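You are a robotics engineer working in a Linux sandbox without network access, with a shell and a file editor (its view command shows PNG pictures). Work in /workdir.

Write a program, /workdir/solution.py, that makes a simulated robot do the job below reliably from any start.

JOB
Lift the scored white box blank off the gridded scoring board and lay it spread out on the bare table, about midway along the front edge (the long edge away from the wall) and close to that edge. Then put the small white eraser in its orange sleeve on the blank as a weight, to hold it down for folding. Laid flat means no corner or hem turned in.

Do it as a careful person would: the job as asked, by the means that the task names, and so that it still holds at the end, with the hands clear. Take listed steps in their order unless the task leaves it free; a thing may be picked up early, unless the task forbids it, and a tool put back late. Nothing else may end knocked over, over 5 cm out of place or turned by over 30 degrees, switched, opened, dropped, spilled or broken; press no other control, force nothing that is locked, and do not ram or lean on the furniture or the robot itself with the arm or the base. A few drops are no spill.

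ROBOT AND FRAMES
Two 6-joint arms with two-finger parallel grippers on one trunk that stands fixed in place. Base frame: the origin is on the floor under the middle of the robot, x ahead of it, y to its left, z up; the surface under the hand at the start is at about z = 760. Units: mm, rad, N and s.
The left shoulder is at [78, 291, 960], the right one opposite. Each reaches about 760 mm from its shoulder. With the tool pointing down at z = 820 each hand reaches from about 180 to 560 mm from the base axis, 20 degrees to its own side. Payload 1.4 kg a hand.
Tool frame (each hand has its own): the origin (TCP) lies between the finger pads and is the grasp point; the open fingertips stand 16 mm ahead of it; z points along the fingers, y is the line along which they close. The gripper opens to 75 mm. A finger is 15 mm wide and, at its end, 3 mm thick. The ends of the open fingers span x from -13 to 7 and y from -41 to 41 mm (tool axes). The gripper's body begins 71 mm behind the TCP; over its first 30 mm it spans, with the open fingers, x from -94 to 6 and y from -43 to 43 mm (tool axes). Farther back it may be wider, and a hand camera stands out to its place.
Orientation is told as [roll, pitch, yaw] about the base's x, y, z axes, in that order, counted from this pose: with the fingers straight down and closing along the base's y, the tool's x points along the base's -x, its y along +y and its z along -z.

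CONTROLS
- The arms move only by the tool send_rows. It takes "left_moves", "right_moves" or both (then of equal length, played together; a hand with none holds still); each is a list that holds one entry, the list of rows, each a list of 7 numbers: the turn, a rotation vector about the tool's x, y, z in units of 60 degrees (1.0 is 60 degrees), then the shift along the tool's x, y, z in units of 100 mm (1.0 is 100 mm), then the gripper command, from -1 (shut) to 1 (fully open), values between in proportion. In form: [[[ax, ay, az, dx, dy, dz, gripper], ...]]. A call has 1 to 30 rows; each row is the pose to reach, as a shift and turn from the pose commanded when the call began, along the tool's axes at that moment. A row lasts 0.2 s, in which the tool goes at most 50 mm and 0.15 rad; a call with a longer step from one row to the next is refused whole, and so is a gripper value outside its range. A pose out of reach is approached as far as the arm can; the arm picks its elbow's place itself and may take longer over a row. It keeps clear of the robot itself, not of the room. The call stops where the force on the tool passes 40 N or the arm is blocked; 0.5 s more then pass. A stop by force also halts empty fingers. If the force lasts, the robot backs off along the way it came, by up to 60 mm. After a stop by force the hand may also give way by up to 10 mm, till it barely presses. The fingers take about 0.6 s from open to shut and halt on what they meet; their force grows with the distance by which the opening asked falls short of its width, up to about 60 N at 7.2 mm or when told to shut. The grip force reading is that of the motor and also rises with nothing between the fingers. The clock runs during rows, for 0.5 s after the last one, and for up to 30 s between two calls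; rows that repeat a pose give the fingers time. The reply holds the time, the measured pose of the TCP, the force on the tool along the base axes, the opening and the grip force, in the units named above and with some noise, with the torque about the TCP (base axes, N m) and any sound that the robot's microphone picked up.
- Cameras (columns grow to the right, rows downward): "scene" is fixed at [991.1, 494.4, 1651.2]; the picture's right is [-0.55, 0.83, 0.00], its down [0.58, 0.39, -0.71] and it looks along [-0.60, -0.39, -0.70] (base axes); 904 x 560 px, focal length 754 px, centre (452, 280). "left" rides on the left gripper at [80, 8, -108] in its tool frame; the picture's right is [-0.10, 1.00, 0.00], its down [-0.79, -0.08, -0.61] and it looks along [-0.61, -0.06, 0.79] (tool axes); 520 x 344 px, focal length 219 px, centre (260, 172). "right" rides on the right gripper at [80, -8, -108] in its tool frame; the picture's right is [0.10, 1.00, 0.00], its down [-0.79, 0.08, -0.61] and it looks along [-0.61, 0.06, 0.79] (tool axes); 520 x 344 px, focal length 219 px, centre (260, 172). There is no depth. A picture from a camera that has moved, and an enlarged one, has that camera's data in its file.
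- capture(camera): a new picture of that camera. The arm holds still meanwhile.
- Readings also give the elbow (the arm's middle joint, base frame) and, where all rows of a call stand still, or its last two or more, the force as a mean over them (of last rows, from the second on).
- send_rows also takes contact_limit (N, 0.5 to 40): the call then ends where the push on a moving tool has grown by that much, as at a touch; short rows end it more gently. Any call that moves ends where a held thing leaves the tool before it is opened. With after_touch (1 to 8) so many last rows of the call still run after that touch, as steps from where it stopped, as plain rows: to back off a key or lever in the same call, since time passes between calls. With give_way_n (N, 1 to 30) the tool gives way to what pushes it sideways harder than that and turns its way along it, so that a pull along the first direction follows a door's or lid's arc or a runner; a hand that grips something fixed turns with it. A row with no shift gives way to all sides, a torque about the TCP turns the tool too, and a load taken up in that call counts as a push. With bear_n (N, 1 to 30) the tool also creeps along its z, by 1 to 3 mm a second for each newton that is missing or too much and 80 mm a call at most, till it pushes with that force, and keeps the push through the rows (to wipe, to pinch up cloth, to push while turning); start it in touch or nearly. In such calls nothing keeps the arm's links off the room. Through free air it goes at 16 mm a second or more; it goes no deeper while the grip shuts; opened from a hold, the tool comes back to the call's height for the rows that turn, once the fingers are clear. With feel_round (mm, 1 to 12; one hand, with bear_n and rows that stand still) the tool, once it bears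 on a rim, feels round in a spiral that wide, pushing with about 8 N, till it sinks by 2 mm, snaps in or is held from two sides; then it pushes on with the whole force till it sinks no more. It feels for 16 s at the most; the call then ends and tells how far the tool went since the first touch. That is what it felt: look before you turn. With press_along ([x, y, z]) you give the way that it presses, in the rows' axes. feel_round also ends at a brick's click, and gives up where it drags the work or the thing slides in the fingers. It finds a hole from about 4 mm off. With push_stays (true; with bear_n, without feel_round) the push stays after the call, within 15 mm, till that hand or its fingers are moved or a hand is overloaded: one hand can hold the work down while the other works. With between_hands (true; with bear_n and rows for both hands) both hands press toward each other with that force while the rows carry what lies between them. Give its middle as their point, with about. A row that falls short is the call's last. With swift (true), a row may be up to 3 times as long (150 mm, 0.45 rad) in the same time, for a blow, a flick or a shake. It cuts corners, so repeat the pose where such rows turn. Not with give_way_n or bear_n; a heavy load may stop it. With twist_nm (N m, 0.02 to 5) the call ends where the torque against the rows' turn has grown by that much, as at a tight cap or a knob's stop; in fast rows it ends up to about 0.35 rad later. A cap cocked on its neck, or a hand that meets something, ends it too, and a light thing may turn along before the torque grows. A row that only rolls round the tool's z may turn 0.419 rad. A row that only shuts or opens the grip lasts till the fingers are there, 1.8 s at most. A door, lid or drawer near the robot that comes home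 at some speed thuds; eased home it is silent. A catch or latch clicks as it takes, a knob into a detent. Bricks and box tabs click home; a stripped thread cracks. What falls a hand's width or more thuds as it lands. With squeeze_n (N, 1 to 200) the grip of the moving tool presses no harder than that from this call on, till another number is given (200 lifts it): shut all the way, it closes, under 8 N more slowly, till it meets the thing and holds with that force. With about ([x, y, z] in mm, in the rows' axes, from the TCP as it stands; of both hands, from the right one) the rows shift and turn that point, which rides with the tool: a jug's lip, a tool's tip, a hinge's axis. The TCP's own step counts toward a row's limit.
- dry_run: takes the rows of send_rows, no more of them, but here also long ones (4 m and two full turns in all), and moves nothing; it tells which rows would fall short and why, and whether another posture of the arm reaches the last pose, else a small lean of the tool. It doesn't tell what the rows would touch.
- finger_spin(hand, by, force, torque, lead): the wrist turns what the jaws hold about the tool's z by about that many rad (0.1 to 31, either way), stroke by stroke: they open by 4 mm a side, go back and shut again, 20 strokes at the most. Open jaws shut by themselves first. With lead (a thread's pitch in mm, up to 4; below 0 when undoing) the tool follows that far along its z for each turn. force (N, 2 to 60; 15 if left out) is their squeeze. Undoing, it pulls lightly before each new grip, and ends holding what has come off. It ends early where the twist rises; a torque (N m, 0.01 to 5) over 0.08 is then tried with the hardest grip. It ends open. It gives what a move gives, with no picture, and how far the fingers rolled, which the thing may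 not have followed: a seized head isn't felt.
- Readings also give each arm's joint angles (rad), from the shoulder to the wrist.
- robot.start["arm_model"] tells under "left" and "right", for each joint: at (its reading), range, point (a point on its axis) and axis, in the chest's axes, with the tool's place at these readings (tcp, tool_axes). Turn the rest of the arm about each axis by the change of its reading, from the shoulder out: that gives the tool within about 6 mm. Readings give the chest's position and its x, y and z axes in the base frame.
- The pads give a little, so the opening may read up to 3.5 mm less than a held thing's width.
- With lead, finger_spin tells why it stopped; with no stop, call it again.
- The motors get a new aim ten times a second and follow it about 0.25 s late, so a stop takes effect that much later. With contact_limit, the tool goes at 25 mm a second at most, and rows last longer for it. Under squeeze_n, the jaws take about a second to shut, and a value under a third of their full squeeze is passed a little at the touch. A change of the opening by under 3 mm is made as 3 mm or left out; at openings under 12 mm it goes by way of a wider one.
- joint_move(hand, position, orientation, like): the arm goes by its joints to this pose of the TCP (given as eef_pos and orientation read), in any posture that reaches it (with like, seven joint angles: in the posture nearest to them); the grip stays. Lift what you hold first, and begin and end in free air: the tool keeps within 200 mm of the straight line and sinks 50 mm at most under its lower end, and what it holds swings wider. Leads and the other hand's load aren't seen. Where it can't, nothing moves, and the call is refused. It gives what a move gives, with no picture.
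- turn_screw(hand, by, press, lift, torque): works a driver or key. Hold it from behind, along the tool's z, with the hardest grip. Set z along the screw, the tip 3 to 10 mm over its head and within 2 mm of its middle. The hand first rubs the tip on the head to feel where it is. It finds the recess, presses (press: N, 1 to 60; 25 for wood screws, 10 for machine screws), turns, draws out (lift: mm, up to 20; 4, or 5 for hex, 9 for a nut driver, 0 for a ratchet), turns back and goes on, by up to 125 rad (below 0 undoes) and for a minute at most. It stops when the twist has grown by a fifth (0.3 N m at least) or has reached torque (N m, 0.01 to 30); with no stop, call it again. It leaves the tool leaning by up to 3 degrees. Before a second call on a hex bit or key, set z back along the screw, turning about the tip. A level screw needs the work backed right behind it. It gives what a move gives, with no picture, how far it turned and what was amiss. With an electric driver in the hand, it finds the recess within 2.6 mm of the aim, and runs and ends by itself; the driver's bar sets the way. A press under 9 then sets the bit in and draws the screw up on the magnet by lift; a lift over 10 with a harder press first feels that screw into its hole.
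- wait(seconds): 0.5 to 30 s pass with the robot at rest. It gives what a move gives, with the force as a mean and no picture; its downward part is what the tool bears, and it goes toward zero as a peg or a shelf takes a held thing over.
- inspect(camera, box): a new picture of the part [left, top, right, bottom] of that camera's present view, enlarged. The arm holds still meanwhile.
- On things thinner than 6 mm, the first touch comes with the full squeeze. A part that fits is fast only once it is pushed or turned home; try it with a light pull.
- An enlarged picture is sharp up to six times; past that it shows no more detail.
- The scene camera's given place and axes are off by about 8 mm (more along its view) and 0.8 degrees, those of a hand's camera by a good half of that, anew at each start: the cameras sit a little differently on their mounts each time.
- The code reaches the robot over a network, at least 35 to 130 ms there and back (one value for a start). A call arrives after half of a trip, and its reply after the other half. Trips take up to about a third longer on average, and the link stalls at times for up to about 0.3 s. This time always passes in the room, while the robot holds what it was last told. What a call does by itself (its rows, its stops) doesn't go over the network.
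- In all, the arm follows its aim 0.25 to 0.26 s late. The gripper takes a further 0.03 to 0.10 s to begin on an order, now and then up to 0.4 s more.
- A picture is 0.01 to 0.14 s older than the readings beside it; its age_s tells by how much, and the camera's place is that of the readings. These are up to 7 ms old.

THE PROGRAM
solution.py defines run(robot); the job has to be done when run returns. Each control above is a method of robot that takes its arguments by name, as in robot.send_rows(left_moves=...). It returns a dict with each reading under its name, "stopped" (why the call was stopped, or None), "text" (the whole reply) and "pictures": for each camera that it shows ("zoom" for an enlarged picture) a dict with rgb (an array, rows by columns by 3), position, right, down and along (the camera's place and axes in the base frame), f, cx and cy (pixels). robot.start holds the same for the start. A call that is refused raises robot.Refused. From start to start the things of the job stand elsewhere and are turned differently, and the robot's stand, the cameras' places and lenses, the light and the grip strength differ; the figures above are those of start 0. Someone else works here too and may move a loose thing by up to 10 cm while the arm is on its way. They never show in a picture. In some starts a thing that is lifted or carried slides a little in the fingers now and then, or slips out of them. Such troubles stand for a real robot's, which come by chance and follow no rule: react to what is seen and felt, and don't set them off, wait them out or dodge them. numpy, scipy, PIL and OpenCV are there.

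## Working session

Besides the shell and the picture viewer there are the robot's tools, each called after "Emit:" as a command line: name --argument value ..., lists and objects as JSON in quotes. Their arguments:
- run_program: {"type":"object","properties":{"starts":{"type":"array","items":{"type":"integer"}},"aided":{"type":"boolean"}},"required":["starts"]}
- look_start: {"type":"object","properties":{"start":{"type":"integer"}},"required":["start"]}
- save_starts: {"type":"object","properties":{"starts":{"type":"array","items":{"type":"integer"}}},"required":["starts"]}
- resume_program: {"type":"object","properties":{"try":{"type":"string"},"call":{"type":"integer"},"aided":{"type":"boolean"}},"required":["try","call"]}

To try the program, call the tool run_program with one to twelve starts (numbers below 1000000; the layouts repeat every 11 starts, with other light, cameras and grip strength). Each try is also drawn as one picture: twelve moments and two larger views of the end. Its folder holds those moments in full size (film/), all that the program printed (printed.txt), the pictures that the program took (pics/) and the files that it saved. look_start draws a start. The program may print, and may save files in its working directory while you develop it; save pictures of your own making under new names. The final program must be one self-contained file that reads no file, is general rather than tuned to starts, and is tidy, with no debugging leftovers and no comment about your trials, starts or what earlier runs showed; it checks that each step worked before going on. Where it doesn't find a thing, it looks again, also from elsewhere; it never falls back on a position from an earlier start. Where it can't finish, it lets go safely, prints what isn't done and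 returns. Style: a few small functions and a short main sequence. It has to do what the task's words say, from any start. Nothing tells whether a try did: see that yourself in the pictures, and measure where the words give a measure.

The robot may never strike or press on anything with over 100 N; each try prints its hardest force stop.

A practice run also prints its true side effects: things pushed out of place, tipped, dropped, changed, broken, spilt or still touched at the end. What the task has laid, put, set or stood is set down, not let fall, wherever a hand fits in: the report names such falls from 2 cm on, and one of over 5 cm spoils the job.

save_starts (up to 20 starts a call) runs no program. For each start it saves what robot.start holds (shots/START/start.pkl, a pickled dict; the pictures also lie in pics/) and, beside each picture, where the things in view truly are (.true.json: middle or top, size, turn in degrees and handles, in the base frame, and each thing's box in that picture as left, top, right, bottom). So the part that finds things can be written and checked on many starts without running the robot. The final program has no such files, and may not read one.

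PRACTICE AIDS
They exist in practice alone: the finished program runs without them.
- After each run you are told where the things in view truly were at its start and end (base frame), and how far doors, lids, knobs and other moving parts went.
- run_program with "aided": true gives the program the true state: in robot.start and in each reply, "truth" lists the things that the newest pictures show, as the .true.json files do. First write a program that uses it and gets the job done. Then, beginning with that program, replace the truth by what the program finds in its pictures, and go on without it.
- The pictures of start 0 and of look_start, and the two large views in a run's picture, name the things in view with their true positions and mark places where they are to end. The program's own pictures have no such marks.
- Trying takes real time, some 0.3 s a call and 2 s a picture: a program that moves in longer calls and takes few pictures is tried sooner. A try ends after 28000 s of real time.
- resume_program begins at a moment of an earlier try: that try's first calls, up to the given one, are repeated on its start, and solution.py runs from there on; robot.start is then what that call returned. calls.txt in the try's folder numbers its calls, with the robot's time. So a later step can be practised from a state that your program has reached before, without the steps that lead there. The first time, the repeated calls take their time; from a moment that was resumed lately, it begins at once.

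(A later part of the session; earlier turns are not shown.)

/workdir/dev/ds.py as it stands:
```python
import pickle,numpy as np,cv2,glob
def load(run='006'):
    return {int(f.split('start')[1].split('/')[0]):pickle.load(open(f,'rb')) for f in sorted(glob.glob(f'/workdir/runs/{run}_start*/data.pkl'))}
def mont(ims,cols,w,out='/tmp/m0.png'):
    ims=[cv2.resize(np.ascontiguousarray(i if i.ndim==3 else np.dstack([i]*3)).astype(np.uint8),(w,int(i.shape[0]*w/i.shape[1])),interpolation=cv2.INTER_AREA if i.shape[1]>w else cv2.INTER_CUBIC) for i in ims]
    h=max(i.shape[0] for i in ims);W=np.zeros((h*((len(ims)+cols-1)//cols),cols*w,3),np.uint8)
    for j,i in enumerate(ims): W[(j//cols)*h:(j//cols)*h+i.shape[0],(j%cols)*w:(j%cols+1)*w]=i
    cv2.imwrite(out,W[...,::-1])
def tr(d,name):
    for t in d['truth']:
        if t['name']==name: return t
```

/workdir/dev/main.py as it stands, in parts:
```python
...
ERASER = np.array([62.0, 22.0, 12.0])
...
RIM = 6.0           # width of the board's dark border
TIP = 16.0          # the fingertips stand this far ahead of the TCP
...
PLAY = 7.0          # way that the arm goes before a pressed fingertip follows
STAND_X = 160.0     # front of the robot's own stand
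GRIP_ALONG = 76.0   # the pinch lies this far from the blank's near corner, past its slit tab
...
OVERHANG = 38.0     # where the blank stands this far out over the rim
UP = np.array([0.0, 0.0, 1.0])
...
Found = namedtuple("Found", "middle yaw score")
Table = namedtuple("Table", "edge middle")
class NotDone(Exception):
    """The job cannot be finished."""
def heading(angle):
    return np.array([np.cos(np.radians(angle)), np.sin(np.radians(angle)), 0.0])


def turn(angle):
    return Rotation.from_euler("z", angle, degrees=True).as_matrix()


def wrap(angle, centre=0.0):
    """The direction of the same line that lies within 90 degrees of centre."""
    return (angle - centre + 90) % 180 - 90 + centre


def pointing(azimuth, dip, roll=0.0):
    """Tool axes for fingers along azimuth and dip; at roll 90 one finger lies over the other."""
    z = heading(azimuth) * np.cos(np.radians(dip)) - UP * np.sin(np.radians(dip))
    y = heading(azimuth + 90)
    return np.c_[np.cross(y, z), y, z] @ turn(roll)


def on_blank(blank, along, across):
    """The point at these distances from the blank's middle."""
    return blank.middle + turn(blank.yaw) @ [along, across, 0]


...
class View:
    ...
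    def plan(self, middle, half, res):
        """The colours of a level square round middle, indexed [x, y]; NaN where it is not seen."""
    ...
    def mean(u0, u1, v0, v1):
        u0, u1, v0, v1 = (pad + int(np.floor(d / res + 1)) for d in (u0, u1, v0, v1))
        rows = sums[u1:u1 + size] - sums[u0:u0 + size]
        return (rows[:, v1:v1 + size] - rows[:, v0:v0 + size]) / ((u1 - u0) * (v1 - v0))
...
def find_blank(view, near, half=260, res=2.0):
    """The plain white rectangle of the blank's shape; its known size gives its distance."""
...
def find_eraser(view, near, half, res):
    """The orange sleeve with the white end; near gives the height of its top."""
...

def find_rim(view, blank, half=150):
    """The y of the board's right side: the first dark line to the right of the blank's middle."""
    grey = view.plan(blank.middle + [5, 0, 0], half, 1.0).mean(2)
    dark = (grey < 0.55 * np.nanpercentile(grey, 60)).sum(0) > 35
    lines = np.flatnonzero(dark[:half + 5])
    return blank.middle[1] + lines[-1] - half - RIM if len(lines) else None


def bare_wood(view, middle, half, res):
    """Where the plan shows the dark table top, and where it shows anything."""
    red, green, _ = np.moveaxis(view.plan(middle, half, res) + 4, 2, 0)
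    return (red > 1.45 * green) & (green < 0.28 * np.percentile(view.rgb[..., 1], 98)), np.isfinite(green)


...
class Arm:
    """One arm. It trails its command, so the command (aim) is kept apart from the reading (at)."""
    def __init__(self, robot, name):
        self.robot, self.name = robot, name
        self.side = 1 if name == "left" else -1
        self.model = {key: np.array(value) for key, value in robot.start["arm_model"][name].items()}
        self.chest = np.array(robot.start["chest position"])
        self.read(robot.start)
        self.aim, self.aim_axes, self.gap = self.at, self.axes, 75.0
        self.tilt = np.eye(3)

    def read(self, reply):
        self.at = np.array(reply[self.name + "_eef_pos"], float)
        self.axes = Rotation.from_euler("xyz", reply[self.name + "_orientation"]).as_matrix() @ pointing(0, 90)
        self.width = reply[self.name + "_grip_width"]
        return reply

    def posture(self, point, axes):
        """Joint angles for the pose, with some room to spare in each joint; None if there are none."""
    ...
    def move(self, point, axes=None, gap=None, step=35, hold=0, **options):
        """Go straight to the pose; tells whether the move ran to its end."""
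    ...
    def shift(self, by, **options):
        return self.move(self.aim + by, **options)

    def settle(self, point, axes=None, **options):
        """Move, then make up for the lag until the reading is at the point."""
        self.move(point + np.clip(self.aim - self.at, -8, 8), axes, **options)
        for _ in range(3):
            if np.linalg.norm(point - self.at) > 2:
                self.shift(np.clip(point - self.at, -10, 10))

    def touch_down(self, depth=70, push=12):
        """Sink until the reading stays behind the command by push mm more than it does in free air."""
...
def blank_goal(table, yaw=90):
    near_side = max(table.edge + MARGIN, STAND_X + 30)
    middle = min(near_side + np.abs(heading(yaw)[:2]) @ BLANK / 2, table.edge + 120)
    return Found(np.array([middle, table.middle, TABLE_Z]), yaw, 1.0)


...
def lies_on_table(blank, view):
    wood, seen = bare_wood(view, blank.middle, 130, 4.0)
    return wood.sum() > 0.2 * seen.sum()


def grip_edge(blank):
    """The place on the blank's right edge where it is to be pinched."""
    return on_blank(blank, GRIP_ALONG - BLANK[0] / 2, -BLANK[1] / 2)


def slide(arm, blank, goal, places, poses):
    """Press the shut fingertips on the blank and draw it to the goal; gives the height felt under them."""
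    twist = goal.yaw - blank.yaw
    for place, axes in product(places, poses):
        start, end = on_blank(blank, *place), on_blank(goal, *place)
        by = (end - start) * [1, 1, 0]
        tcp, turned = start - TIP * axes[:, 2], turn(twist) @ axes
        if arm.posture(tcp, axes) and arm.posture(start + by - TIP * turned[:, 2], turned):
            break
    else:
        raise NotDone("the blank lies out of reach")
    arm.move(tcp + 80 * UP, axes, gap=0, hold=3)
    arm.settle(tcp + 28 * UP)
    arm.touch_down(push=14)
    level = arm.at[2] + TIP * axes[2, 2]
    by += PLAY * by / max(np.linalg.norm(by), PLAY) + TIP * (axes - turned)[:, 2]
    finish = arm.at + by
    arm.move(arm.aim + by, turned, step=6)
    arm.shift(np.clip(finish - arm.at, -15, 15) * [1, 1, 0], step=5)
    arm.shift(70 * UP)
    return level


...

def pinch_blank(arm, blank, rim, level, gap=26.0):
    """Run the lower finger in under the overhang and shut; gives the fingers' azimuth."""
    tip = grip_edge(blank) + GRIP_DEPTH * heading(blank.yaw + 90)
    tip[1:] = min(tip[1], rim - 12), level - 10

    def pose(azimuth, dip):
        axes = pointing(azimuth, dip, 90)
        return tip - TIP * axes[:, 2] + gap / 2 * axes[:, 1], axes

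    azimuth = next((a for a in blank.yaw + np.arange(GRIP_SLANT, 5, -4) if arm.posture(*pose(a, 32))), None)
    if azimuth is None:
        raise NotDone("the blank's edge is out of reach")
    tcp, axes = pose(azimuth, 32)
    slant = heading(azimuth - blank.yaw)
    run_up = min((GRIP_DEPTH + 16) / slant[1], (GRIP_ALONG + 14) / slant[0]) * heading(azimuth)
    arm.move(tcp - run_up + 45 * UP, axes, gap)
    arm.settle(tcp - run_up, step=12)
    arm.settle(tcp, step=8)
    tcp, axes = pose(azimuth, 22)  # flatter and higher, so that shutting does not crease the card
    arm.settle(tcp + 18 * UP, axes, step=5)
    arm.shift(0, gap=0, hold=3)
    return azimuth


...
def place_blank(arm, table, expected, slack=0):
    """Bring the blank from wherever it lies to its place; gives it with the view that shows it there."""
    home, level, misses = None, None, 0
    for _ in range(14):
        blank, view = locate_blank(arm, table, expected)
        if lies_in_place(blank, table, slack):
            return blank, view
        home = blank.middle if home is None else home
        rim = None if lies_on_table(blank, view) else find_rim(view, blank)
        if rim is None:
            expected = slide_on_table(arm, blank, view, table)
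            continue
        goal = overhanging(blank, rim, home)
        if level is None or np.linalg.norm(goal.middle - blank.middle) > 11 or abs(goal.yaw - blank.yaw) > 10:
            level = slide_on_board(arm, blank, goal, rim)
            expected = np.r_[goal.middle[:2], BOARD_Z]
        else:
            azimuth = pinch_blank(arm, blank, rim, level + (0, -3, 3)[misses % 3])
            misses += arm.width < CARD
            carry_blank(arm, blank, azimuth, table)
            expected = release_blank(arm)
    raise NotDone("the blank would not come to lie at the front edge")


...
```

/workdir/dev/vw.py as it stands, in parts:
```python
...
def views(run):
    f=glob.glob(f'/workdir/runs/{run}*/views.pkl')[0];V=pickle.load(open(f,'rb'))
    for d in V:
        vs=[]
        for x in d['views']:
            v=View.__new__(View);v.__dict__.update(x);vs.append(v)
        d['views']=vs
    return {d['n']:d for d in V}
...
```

```bash
cd /workdir/dev; cat vw.py; python vw.py 010_start23 11 52 70 256; ls /workdir/runs/010_start23 /workdir/runs/010_start23/film
```

```text
import pickle,glob,sys,numpy as np,cv2
from main import *
from ds import mont
def views(run):
    f=glob.glob(f'/workdir/runs/{run}*/views.pkl')[0];V=pickle.load(open(f,'rb'))
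    for d in V:
        vs=[]
        for x in d['views']:
            v=View.__new__(View);v.__dict__.update(x);vs.append(v)
        d['views']=vs
    return {d['n']:d for d in V}
if __name__=='__main__':
    V=views(sys.argv[1]);mont([v.rgb for n in sys.argv[2:] for v in V[max(k for k in V if k<=int(n))]["views"]],4,440)
/workdir/runs/010_start23:
calls.txt
film
film.png
log.txt
pics
printed.txt
solution.py
views.pkl

/workdir/runs/010_start23/film:
00_0s.png
01_19s.png
02_42s.png
03_55s.png
04_81s.png
05_96s.png
06_125s.png
07_151s.png
08_187s.png
09_225s.png
10_278s.png
11_326s.png
```

View /tmp/m0.png

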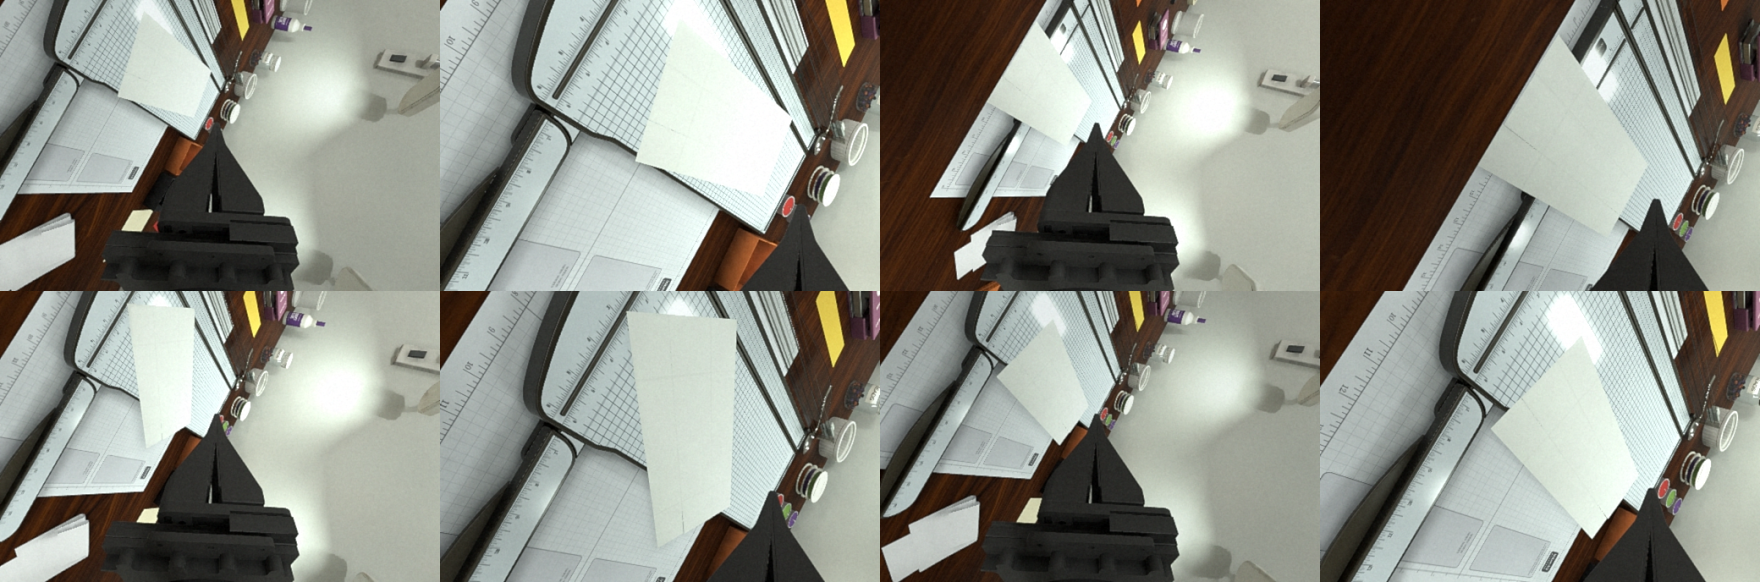

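View /workdir/start0/pics/000_scene.png

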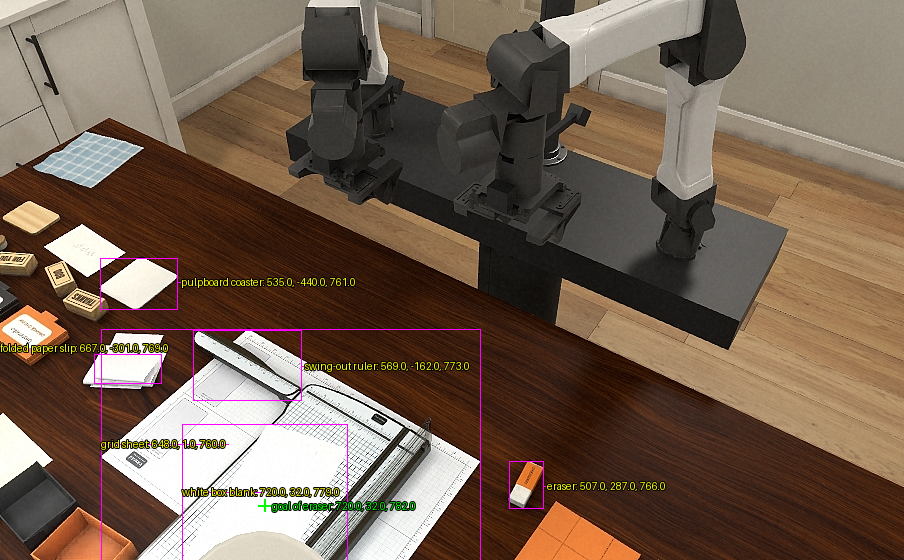

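```bash
cd /workdir/dev; cp main.py main_v1.py; python - <<'EOF'
s=open('main.py').read()
a=s.index('def slide(arm');b=s.index('def pinch_blank')
new='''def trailed_yaw(yaw, place, leg, steps=8):
    """The blank's yaw after its point at place is drawn along the leg: it follows like a trailer."""
    for _ in range(steps):
        x, y, _ = place[0] * heading(yaw) + place[1] * heading(yaw + 90)
        yaw += np.degrees((x * leg[1] - y * leg[0]) / (x * x + y * y + TRAIL ** 2)) / steps
    return yaw


def strokes(blank, goal, free):
    """Ways for a fingertip, as points and the blank's yaws there; first the simplest that turns it well."""
    detours = [size * heading(angle) for size in (30, 60) for angle in range(0, 360, 45)]
    rated = []
    for place, detour in product(product(range(-72, 73, 12), range(-40, 41, 16)), [np.zeros(3)] + detours):
        start, end = on_blank(blank, *place), on_blank(goal, *place)
        points = np.array([start, (start + end) / 2 + detour, end])
        points[:, 2] = start[2]
        if free(points):
            midway = trailed_yaw(blank.yaw, place, points[1] - start)
            miss = abs(trailed_yaw(midway, place, end - points[1]) - goal.yaw)
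            cost = max(miss, 0.5 * miss + 4) + 0.25 * np.linalg.norm(detour) + 0.05 * np.linalg.norm(place)
            rated.append((cost, points, np.array([blank.yaw, midway, goal.yaw])))
    return [stroke for _, *stroke in sorted(rated, key=lambda entry: entry[0])]


def slide(arm, blank, goal, free, poses):
    """Press the shut fingertips on the blank and draw it to the goal; gives the height felt under them."""
    for (points, yaws), (azimuth, dip, roll) in product(strokes(blank, goal, free)[:300], poses):
        tools = [pointing(azimuth + twist, dip, roll) for twist in yaws - (yaws[0] + yaws[2]) / 2]
        tcps = [point - TIP * axes[:, 2] for point, axes in zip(points, tools)]
        if all(map(arm.posture, tcps, tools)):
            break
    else:
        raise NotDone("the blank lies out of reach")
    arm.move(tcps[0] + 80 * UP, tools[0], gap=0, hold=3)
    arm.settle(tcps[0] + 28 * UP)
    arm.touch_down(push=14)
    level, offset = arm.at[2] + TIP * tools[0][2, 2], arm.at - tcps[0]
    for leg, tcp, axes in zip(np.diff(points, axis=0), tcps[1:], tools[1:]):
        finish = tcp + offset + PLAY * leg / max(np.linalg.norm(leg), PLAY)
        arm.shift((finish - arm.at) * [1, 1, 0], axes=axes, step=6)
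    arm.shift(np.clip(finish - arm.at, -15, 15) * [1, 1, 0], step=5)
    arm.shift(70 * UP)
    return level


def overhanging(blank, rim, home):
    """Where to slide the blank on the board: out over the rim for the pinch, but not so far that it tips."""
    yaw = np.clip(np.clip(blank.yaw, 12, 24), blank.yaw - 35, blank.yaw + 35)
    goal = Found(np.r_[np.clip(blank.middle[0], home[0] - 10, home[0] + 10), 0, blank.middle[2]], yaw, 1.0)
    goal.middle[1] = max(rim - OVERHANG - grip_edge(goal)[1], rim + RIM + 18)
    return goal


def slide_on_board(arm, blank, goal, rim):
    def free(points):
        in_reach = np.linalg.norm((points - arm.shoulder)[:, :2], axis=1).max() < REACH
        return in_reach and points[1:, 1].min() > rim + 18 and points[0, 1] > min(rim + 18, blank.middle[1] + 30)

    return slide(arm, blank, goal, free, [(45, 32, 90), (30, 32, 90)])


def slide_on_table(arm, blank, view, table):
    """Slide the blank to its place, pressing beside the eraser if that lies on it; gives that place."""
    def free(points):
        clear = eraser.score < 0.55 or np.linalg.norm(points[0] - eraser.middle) > 58
        return clear and points[:, 0].min() > max(table.edge + 25, STAND_X + 55)

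    blank = blank._replace(yaw=wrap(blank.yaw, 90))
    goal = blank_goal(table, np.clip(90, blank.yaw - 60, blank.yaw + 60))
    eraser = find_eraser(view, blank.middle + ERASER[2] * UP, 130, 1.5)
    slide(arm, blank, goal, free, [(80, 88, 0), (45, 70, 0), (60, 55, 90), (50, 40, 90)])
    return goal.middle


'''
s=s[:a]+new+s[b:]
s=s.replace('''STAND_X = 160.0 ''','''TRAIL = 66.0        # mean radius of the blank's friction on what it lies on
REACH = 705.0       # level distance from the shoulder at which a fingertip can still press
STAND_X = 160.0 ''')
s=s.replace('''        self.read(robot.start)
        self.aim, self.aim_axes, self.gap''','''        self.shoulder = self.chest + self.model["point"][0]
        self.read(robot.start)
        self.aim, self.aim_axes, self.gap''')
old=s[s.index('def find_rim'):s.index('def bare_wood')]
s=s.replace(old,'''def find_rim(view, blank, half=170):
    """The y of the board's right side: the first thin dark line to the right of the blank's middle."""
    grey = view.plan(blank.middle + [25, 0, 0], half, 1.0).mean(2)
    dark = (grey < 0.6 * np.minimum(np.roll(grey, -12, 1), np.roll(grey, 24, 1))).sum(0) > 35
    lines = np.flatnonzero(dark[24:half + 5]) + 24
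    return blank.middle[1] + lines[-1] - half - RIM if len(lines) else None


''')
open('main.py','w').write(s)
EOF
cat > t_rim.py <<'EOF'
import glob,sys,re
from vw import *
import main_v1
for d in sorted(glob.glob('/workdir/runs/0[01][089]_*')):
    r=d.split('/')[-1]
    try: V=views(r)
    except Exception as e: continue
    out=[]
    for n,x in V.items():
        if x['hand']!='right' or x['target'][0]<480 or abs(x['target'][1])>200: continue
        b,v=max(((find_blank(v,x['target']),v) for v in x['views']),key=lambda s:s[0].score)
        if b.score<.72: continue
        f=lambda a:'None' if a is None else '%.0f'%a
        out.append(f"{n}:{b.middle[0]:.0f},{b.middle[1]:.0f} {f(main_v1.find_rim(v,b))}/{f(find_rim(v,b))}")
    print(r,' | '.join(out[:8]))
EOF
python t_rim.py; python -c "
import pickle,glob
s=pickle.load(open(glob.glob('/workdir/shots/*/start.pkl')[0],'rb'));print(s['arm_model']['right']['point'][0],s['chest position'])"
```

```text
008_start22 10:717,34 -50/-50 | 27:721,-21 -55/-57 | 46:723,-22 -54/-56
009_start22 11:718,32 -52/-52 | 28:720,-24 -53/-55
009_start24 11:632,34 -50/-50 | 30:636,-25 -52/-54
009_start29 11:670,32 -52/-52 | 29:674,-26 -52/-54
010_start23 11:717,37 -47/-47 | 29:721,-24 -50/-52 | 52:600,-11 -13/-46 | 70:675,8 -48/-48 | 86:703,-33 -51/-53 | 107:694,-33 -52/-54 | 128:716,-36 -49/-50 | 148:705,-43 -53/-52
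010_start25 11:686,24 -60/-60 | 28:687,-32 -60/-61
010_start26 11:687,39 -46/-46 | 30:690,-22 -49/-51 | 52:504,12 -4/-51
010_start27 11:671,32 -52/-52 | 29:674,-24 -52/-54 | 42:704,8 -49/-49 | 61:681,-24 -52/-53
[60.0, -300.0, -40.9] [0.1, -0.3, 959.9]
```

```bash
cd /workdir/dev; cat > t_slide.py <<'EOF'
import pickle,glob,time,types
from main import *
import main
np.set_printoptions(precision=0,suppress=True)
st=pickle.load(open(glob.glob('/workdir/shots/*/start.pkl')[0],'rb'))
R=types.SimpleNamespace(start=st);arm=Arm(R,'right')
for az in(60,45,30,15):
  for y in(-40,35,80):
    ax=pointing(az,32,90)
    x=next((x for x in range(800,500,-4) if arm.posture(np.array([x,y,785])-TIP*ax[:,2],ax)),0)
    print(az,y,x,int(np.hypot(x-arm.shoulder[0],y-arm.shoulder[1])),end=' | ')
  print()
def fake(arm,blank,goal,free,poses):
    t=time.time();n=0
    for (points, yaws), (azimuth, dip, roll) in product(strokes(blank, goal, free)[:300], poses):
        n+=1
        tools = [pointing(azimuth + twist, dip, roll) for twist in yaws - (yaws[0] + yaws[2]) / 2]
        tcps = [point - TIP * axes[:, 2] for point, axes in zip(points, tools)]
        if all(map(arm.posture, tcps, tools)): break
    else: print('NONE',n);return
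    pl=(turn(-blank.yaw)@(points[0]-blank.middle))[:2]
    print(blank.middle[:2],blank.yaw,'->',goal.middle[:2],goal.yaw,'place',pl,'det',(points[1]-(points[0]+points[2])/2)[:2],'yaws',yaws,'pred %.0f'%trailed_yaw(yaws[1],pl,points[2]-points[1]),(azimuth,dip),n,'%.1fs'%(time.time()-t))
main.slide=fake
for x,y,yaw,rim,hx in[(717,37,14,-47,717),(735,88,14,0,735),(720,82,14,0,720),(670,32,14,-52,670),(620,32,14,-52,620),(600,-11,-1,-47,717),(675,8,-47,-47,717),(703,-33,-37,-47,717),(704,8,40,-49,671),(780,32,14,-50,780),(720,100,14,-50,720)]:
    b=Found(np.array([x,y,780.]),yaw,1);slide_on_board(arm,b,overhanging(b,rim,[hx]),rim)
main.find_eraser=lambda *a:Found(np.zeros(3),0,0)
for x,y,yaw,e in[(504,12,18,182),(308,16,49,182),(285,14,53,182),(230,0,70,135),(330,90,85,235),(480,-100,140,235)]:
    b=Found(np.array([x,y,765.]),yaw,1);slide_on_table(arm,b,None,Table(e,0))
EOF
python t_slide.py
```

```text
60 -40 672 664 | 60 35 656 683 | 60 80 640 693 | 
45 -40 716 705 | 45 35 696 718 | 45 80 676 723 | 
30 -40 744 731 | 30 35 720 740 | 30 80 700 744 | 
15 -40 760 746 | 15 35 732 750 | 15 80 708 751 | 
[717.  37.] 14 -> [717. -19.] 14 place [-48.   8.] det [0. 0.] yaws [14. 25. 14.] pred 36 (45, 32) 1 0.4s
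NONE 0
[720.  82.] 14 -> [720.  28.] 14 place [-72.   8.] det [0. 0.] yaws [14. 25. 14.] pred 36 (45, 32) 1 0.3s
[670.  32.] 14 -> [670. -24.] 14 place [ 0. -8.] det [0. 0.] yaws [14. 13. 14.] pred 13 (45, 32) 1 0.5s
[620.  32.] 14 -> [620. -24.] 14 place [ 0. -8.] det [0. 0.] yaws [14. 13. 14.] pred 13 (45, 32) 1 0.6s
[600. -11.] -1 -> [707. -20.] 12 place [-0. -8.] det [0. 0.] yaws [-1.  5. 12.] pred 10 (30, 32) 2 0.6s
[675.   8.] -47 -> [707. -23.] -12 place [-72.  -8.] det [0. 0.] yaws [-47. -37. -12.] pred -24 (45, 32) 1 0.4s
[703. -33.] -37 -> [707. -23.] -2 place [-72.  40.] det [0. 0.] yaws [-37. -29.  -2.] pred -20 (45, 32) 1 0.4s
[704.   8.] 40 -> [681. -19.] 24 place [-72.  24.] det [0. 0.] yaws [40. 39. 24.] pred 38 (45, 32) 1 0.4s
NONE 0
NONE 0
[504.  12.] 18 -> [302.   0.] 78 place [12. 24.] det [0. 0.] yaws [18. 52. 78.] pred 81 (45, 70) 2 1.0s
[308.  16.] 49 -> [282.   0.] 90 place [72. 40.] det [0. 0.] yaws [49. 66. 90.] pred 84 (80, 88) 1 0.9s
[285.  14.] 53 -> [282.   0.] 90 place [-60.  40.] det [0. 0.] yaws [53. 65. 90.] pred 77 (80, 88) 1 0.7s
[230.   0.] 70 -> [250.   0.] 90 place [-72. -24.] det [0. 0.] yaws [70. 80. 90.] pred 90 (80, 88) 1 0.7s
[330.  90.] 85 -> [335.   0.] 90 place [36.  8.] det [0. 0.] yaws [85. 87. 90.] pred 90 (45, 70) 2 0.8s
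[ 480. -100.] 140 -> [335.   0.] 90 place [-36.   8.] det [0. 0.] yaws [140. 121.  90.] pred 90 (80, 88) 1 1.0s
```

```bash
cd /workdir/dev; python - <<'EOF'
s=open('main.py').read()
s=s.replace("REACH = 705.0 ","REACH = 742.0 ")
s=s.replace("product(product(range(-72, 73, 12), range(-40, 41, 16)), [np.zeros(3)] + detours):","product(places, [np.zeros(3)] + detours):")
s=s.replace("""    rated = []
""","""    places = [*product(range(-72, 73, 12), range(-40, 41, 16)), *product((-94, -84, 84, 94), (-16, 0, 16))]
    rated = []
""")
s=s.replace("""        rim = None if lies_on_table(blank, view) else find_rim(view, blank)
""","""        rim = None if lies_on_table(blank, view) else find_rim(view, blank)
""")
open('main.py','w').write(s)
EOF
python t_slide.py | tail -17; cat main.py debug.py > ../solution.py
```

```text
[717.  37.] 14 -> [717. -19.] 14 place [ 0. -8.] det [0. 0.] yaws [14. 13. 14.] pred 13 (30, 32) 2 0.6s
[735.  88.] 14 -> [735.  28.] 14 place [-48.   8.] det [0. 0.] yaws [14. 26. 14.] pred 38 (30, 32) 2 0.5s
[720.  82.] 14 -> [720.  28.] 14 place [-24.   8.] det [0. 0.] yaws [14. 22. 14.] pred 30 (30, 32) 2 0.5s
[670.  32.] 14 -> [670. -24.] 14 place [ 0. -8.] det [0. 0.] yaws [14. 13. 14.] pred 13 (45, 32) 1 0.6s
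[620.  32.] 14 -> [620. -24.] 14 place [ 0. -8.] det [0. 0.] yaws [14. 13. 14.] pred 13 (45, 32) 1 0.8s
[600. -11.] -1 -> [707. -20.] 12 place [-0. -8.] det [0. 0.] yaws [-1.  5. 12.] pred 10 (30, 32) 2 0.7s
[675.   8.] -47 -> [707. -23.] -12 place [-94. -16.] det [0. 0.] yaws [-47. -34. -12.] pred -18 (45, 32) 1 0.5s
[703. -33.] -37 -> [707. -23.] -2 place [-94.  16.] det [0. 0.] yaws [-37. -28.  -2.] pred -18 (45, 32) 1 0.3s
[704.   8.] 40 -> [681. -19.] 24 place [12. -8.] det [0. 0.] yaws [40. 37. 24.] pred 35 (30, 32) 4 0.7s
[780.  32.] 14 -> [780. -22.] 14 place [-72.   8.] det [0. 0.] yaws [14. 25. 14.] pred 36 (30, 32) 4 0.6s
[720. 100.] 14 -> [720. -22.] 14 place [-48.   8.] det [0. 0.] yaws [14. 38. 14.] pred 58 (30, 32) 4 0.8s
[504.  12.] 18 -> [302.   0.] 78 place [12. 24.] det [0. 0.] yaws [18. 52. 78.] pred 81 (45, 70) 2 1.1s
[308.  16.] 49 -> [282.   0.] 90 place [72. 40.] det [0. 0.] yaws [49. 66. 90.] pred 84 (80, 88) 1 1.1s
[285.  14.] 53 -> [282.   0.] 90 place [-94.  16.] det [0. 0.] yaws [53. 66. 90.] pred 79 (80, 88) 1 1.0s
[230.   0.] 70 -> [250.   0.] 90 place [-72. -24.] det [0. 0.] yaws [70. 80. 90.] pred 90 (80, 88) 1 0.7s
[330.  90.] 85 -> [335.   0.] 90 place [36.  8.] det [0. 0.] yaws [85. 87. 90.] pred 90 (45, 70) 2 1.1s
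[ 480. -100.] 140 -> [335.   0.] 90 place [-36.   8.] det [0. 0.] yaws [140. 121.  90.] pred 90 (80, 88) 1 1.0s
```

```bash
cd /workdir/dev; python - <<'EOF'
s=open('main.py').read()
s=s.replace("""            miss = abs(trailed_yaw(midway, place, end - points[1]) - goal.yaw)
            cost = max(miss, 0.5 * miss + 4) + 0.25 * np.linalg.norm(detour) + 0.05 * np.linalg.norm(place)
            rated.append((cost, points, np.array([blank.yaw, midway, goal.yaw])))
""","""            miss = trailed_yaw(midway, place, end - points[1]) - goal.yaw
            cost = max(abs(miss), 5) + 0.25 * np.linalg.norm(detour) + 0.05 * np.linalg.norm(place)
            rated.append((cost, points, np.array([blank.yaw, midway - miss / 2, goal.yaw])))
""")
open('main.py','w').write(s)
EOF
python t_slide.py | tail -17 | cut -c1-130; cat main.py debug.py > ../solution.py
```

```text
[717.  37.] 14 -> [717. -19.] 14 place [ 0. -8.] det [0. 0.] yaws [14. 14. 14.] pred 13 (30, 32) 2 0.6s
[735.  88.] 14 -> [735.  28.] 14 place [-48.   8.] det [0. 0.] yaws [14. 14. 14.] pred 27 (30, 32) 2 0.5s
[720.  82.] 14 -> [720.  28.] 14 place [-24.   8.] det [0. 0.] yaws [14. 14. 14.] pred 22 (30, 32) 2 0.4s
[670.  32.] 14 -> [670. -24.] 14 place [ 0. -8.] det [0. 0.] yaws [14. 14. 14.] pred 13 (45, 32) 1 0.6s
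[620.  32.] 14 -> [620. -24.] 14 place [ 0. -8.] det [0. 0.] yaws [14. 14. 14.] pred 13 (45, 32) 1 0.7s
[600. -11.] -1 -> [707. -20.] 12 place [-0. -8.] det [0. 0.] yaws [-1.  6. 12.] pred 11 (30, 32) 2 0.4s
[675.   8.] -47 -> [707. -23.] -12 place [-94. -16.] det [0. 0.] yaws [-47. -31. -12.] pred -15 (45, 32) 1 0.4s
[703. -33.] -37 -> [707. -23.] -2 place [-94.  16.] det [0. 0.] yaws [-37. -20.  -2.] pred -10 (45, 32) 1 0.5s
[704.   8.] 40 -> [681. -19.] 24 place [12. -8.] det [0. 0.] yaws [40. 32. 24.] pred 29 (30, 32) 4 0.7s
[780.  32.] 14 -> [780. -22.] 14 place [-60.   8.] det [0. 0.] yaws [14. 14. 14.] pred 26 (30, 32) 2 0.4s
[720. 100.] 14 -> [720. -22.] 14 place [-36.   8.] det [0. 0.] yaws [14. 15. 14.] pred 37 (30, 32) 2 0.5s
[504.  12.] 18 -> [302.   0.] 78 place [12. 24.] det [0. 0.] yaws [18. 51. 78.] pred 80 (45, 70) 2 1.1s
[308.  16.] 49 -> [282.   0.] 90 place [72. 40.] det [0. 0.] yaws [49. 69. 90.] pred 87 (80, 88) 1 1.0s
[285.  14.] 53 -> [282.   0.] 90 place [-94.  16.] det [0. 0.] yaws [53. 72. 90.] pred 84 (80, 88) 1 1.0s
[230.   0.] 70 -> [250.   0.] 90 place [-48.  -8.] det [0. 0.] yaws [70. 80. 90.] pred 88 (80, 88) 1 0.7s
[330.  90.] 85 -> [335.   0.] 90 place [-0.  8.] det [0. 0.] yaws [85. 87. 90.] pred 92 (80, 88) 1 1.2s
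[ 480. -100.] 140 -> [335.   0.] 90 place [-0. 24.] det [0. 0.] yaws [140. 113.  90.] pred 92 (80, 88) 1 1.1s
```

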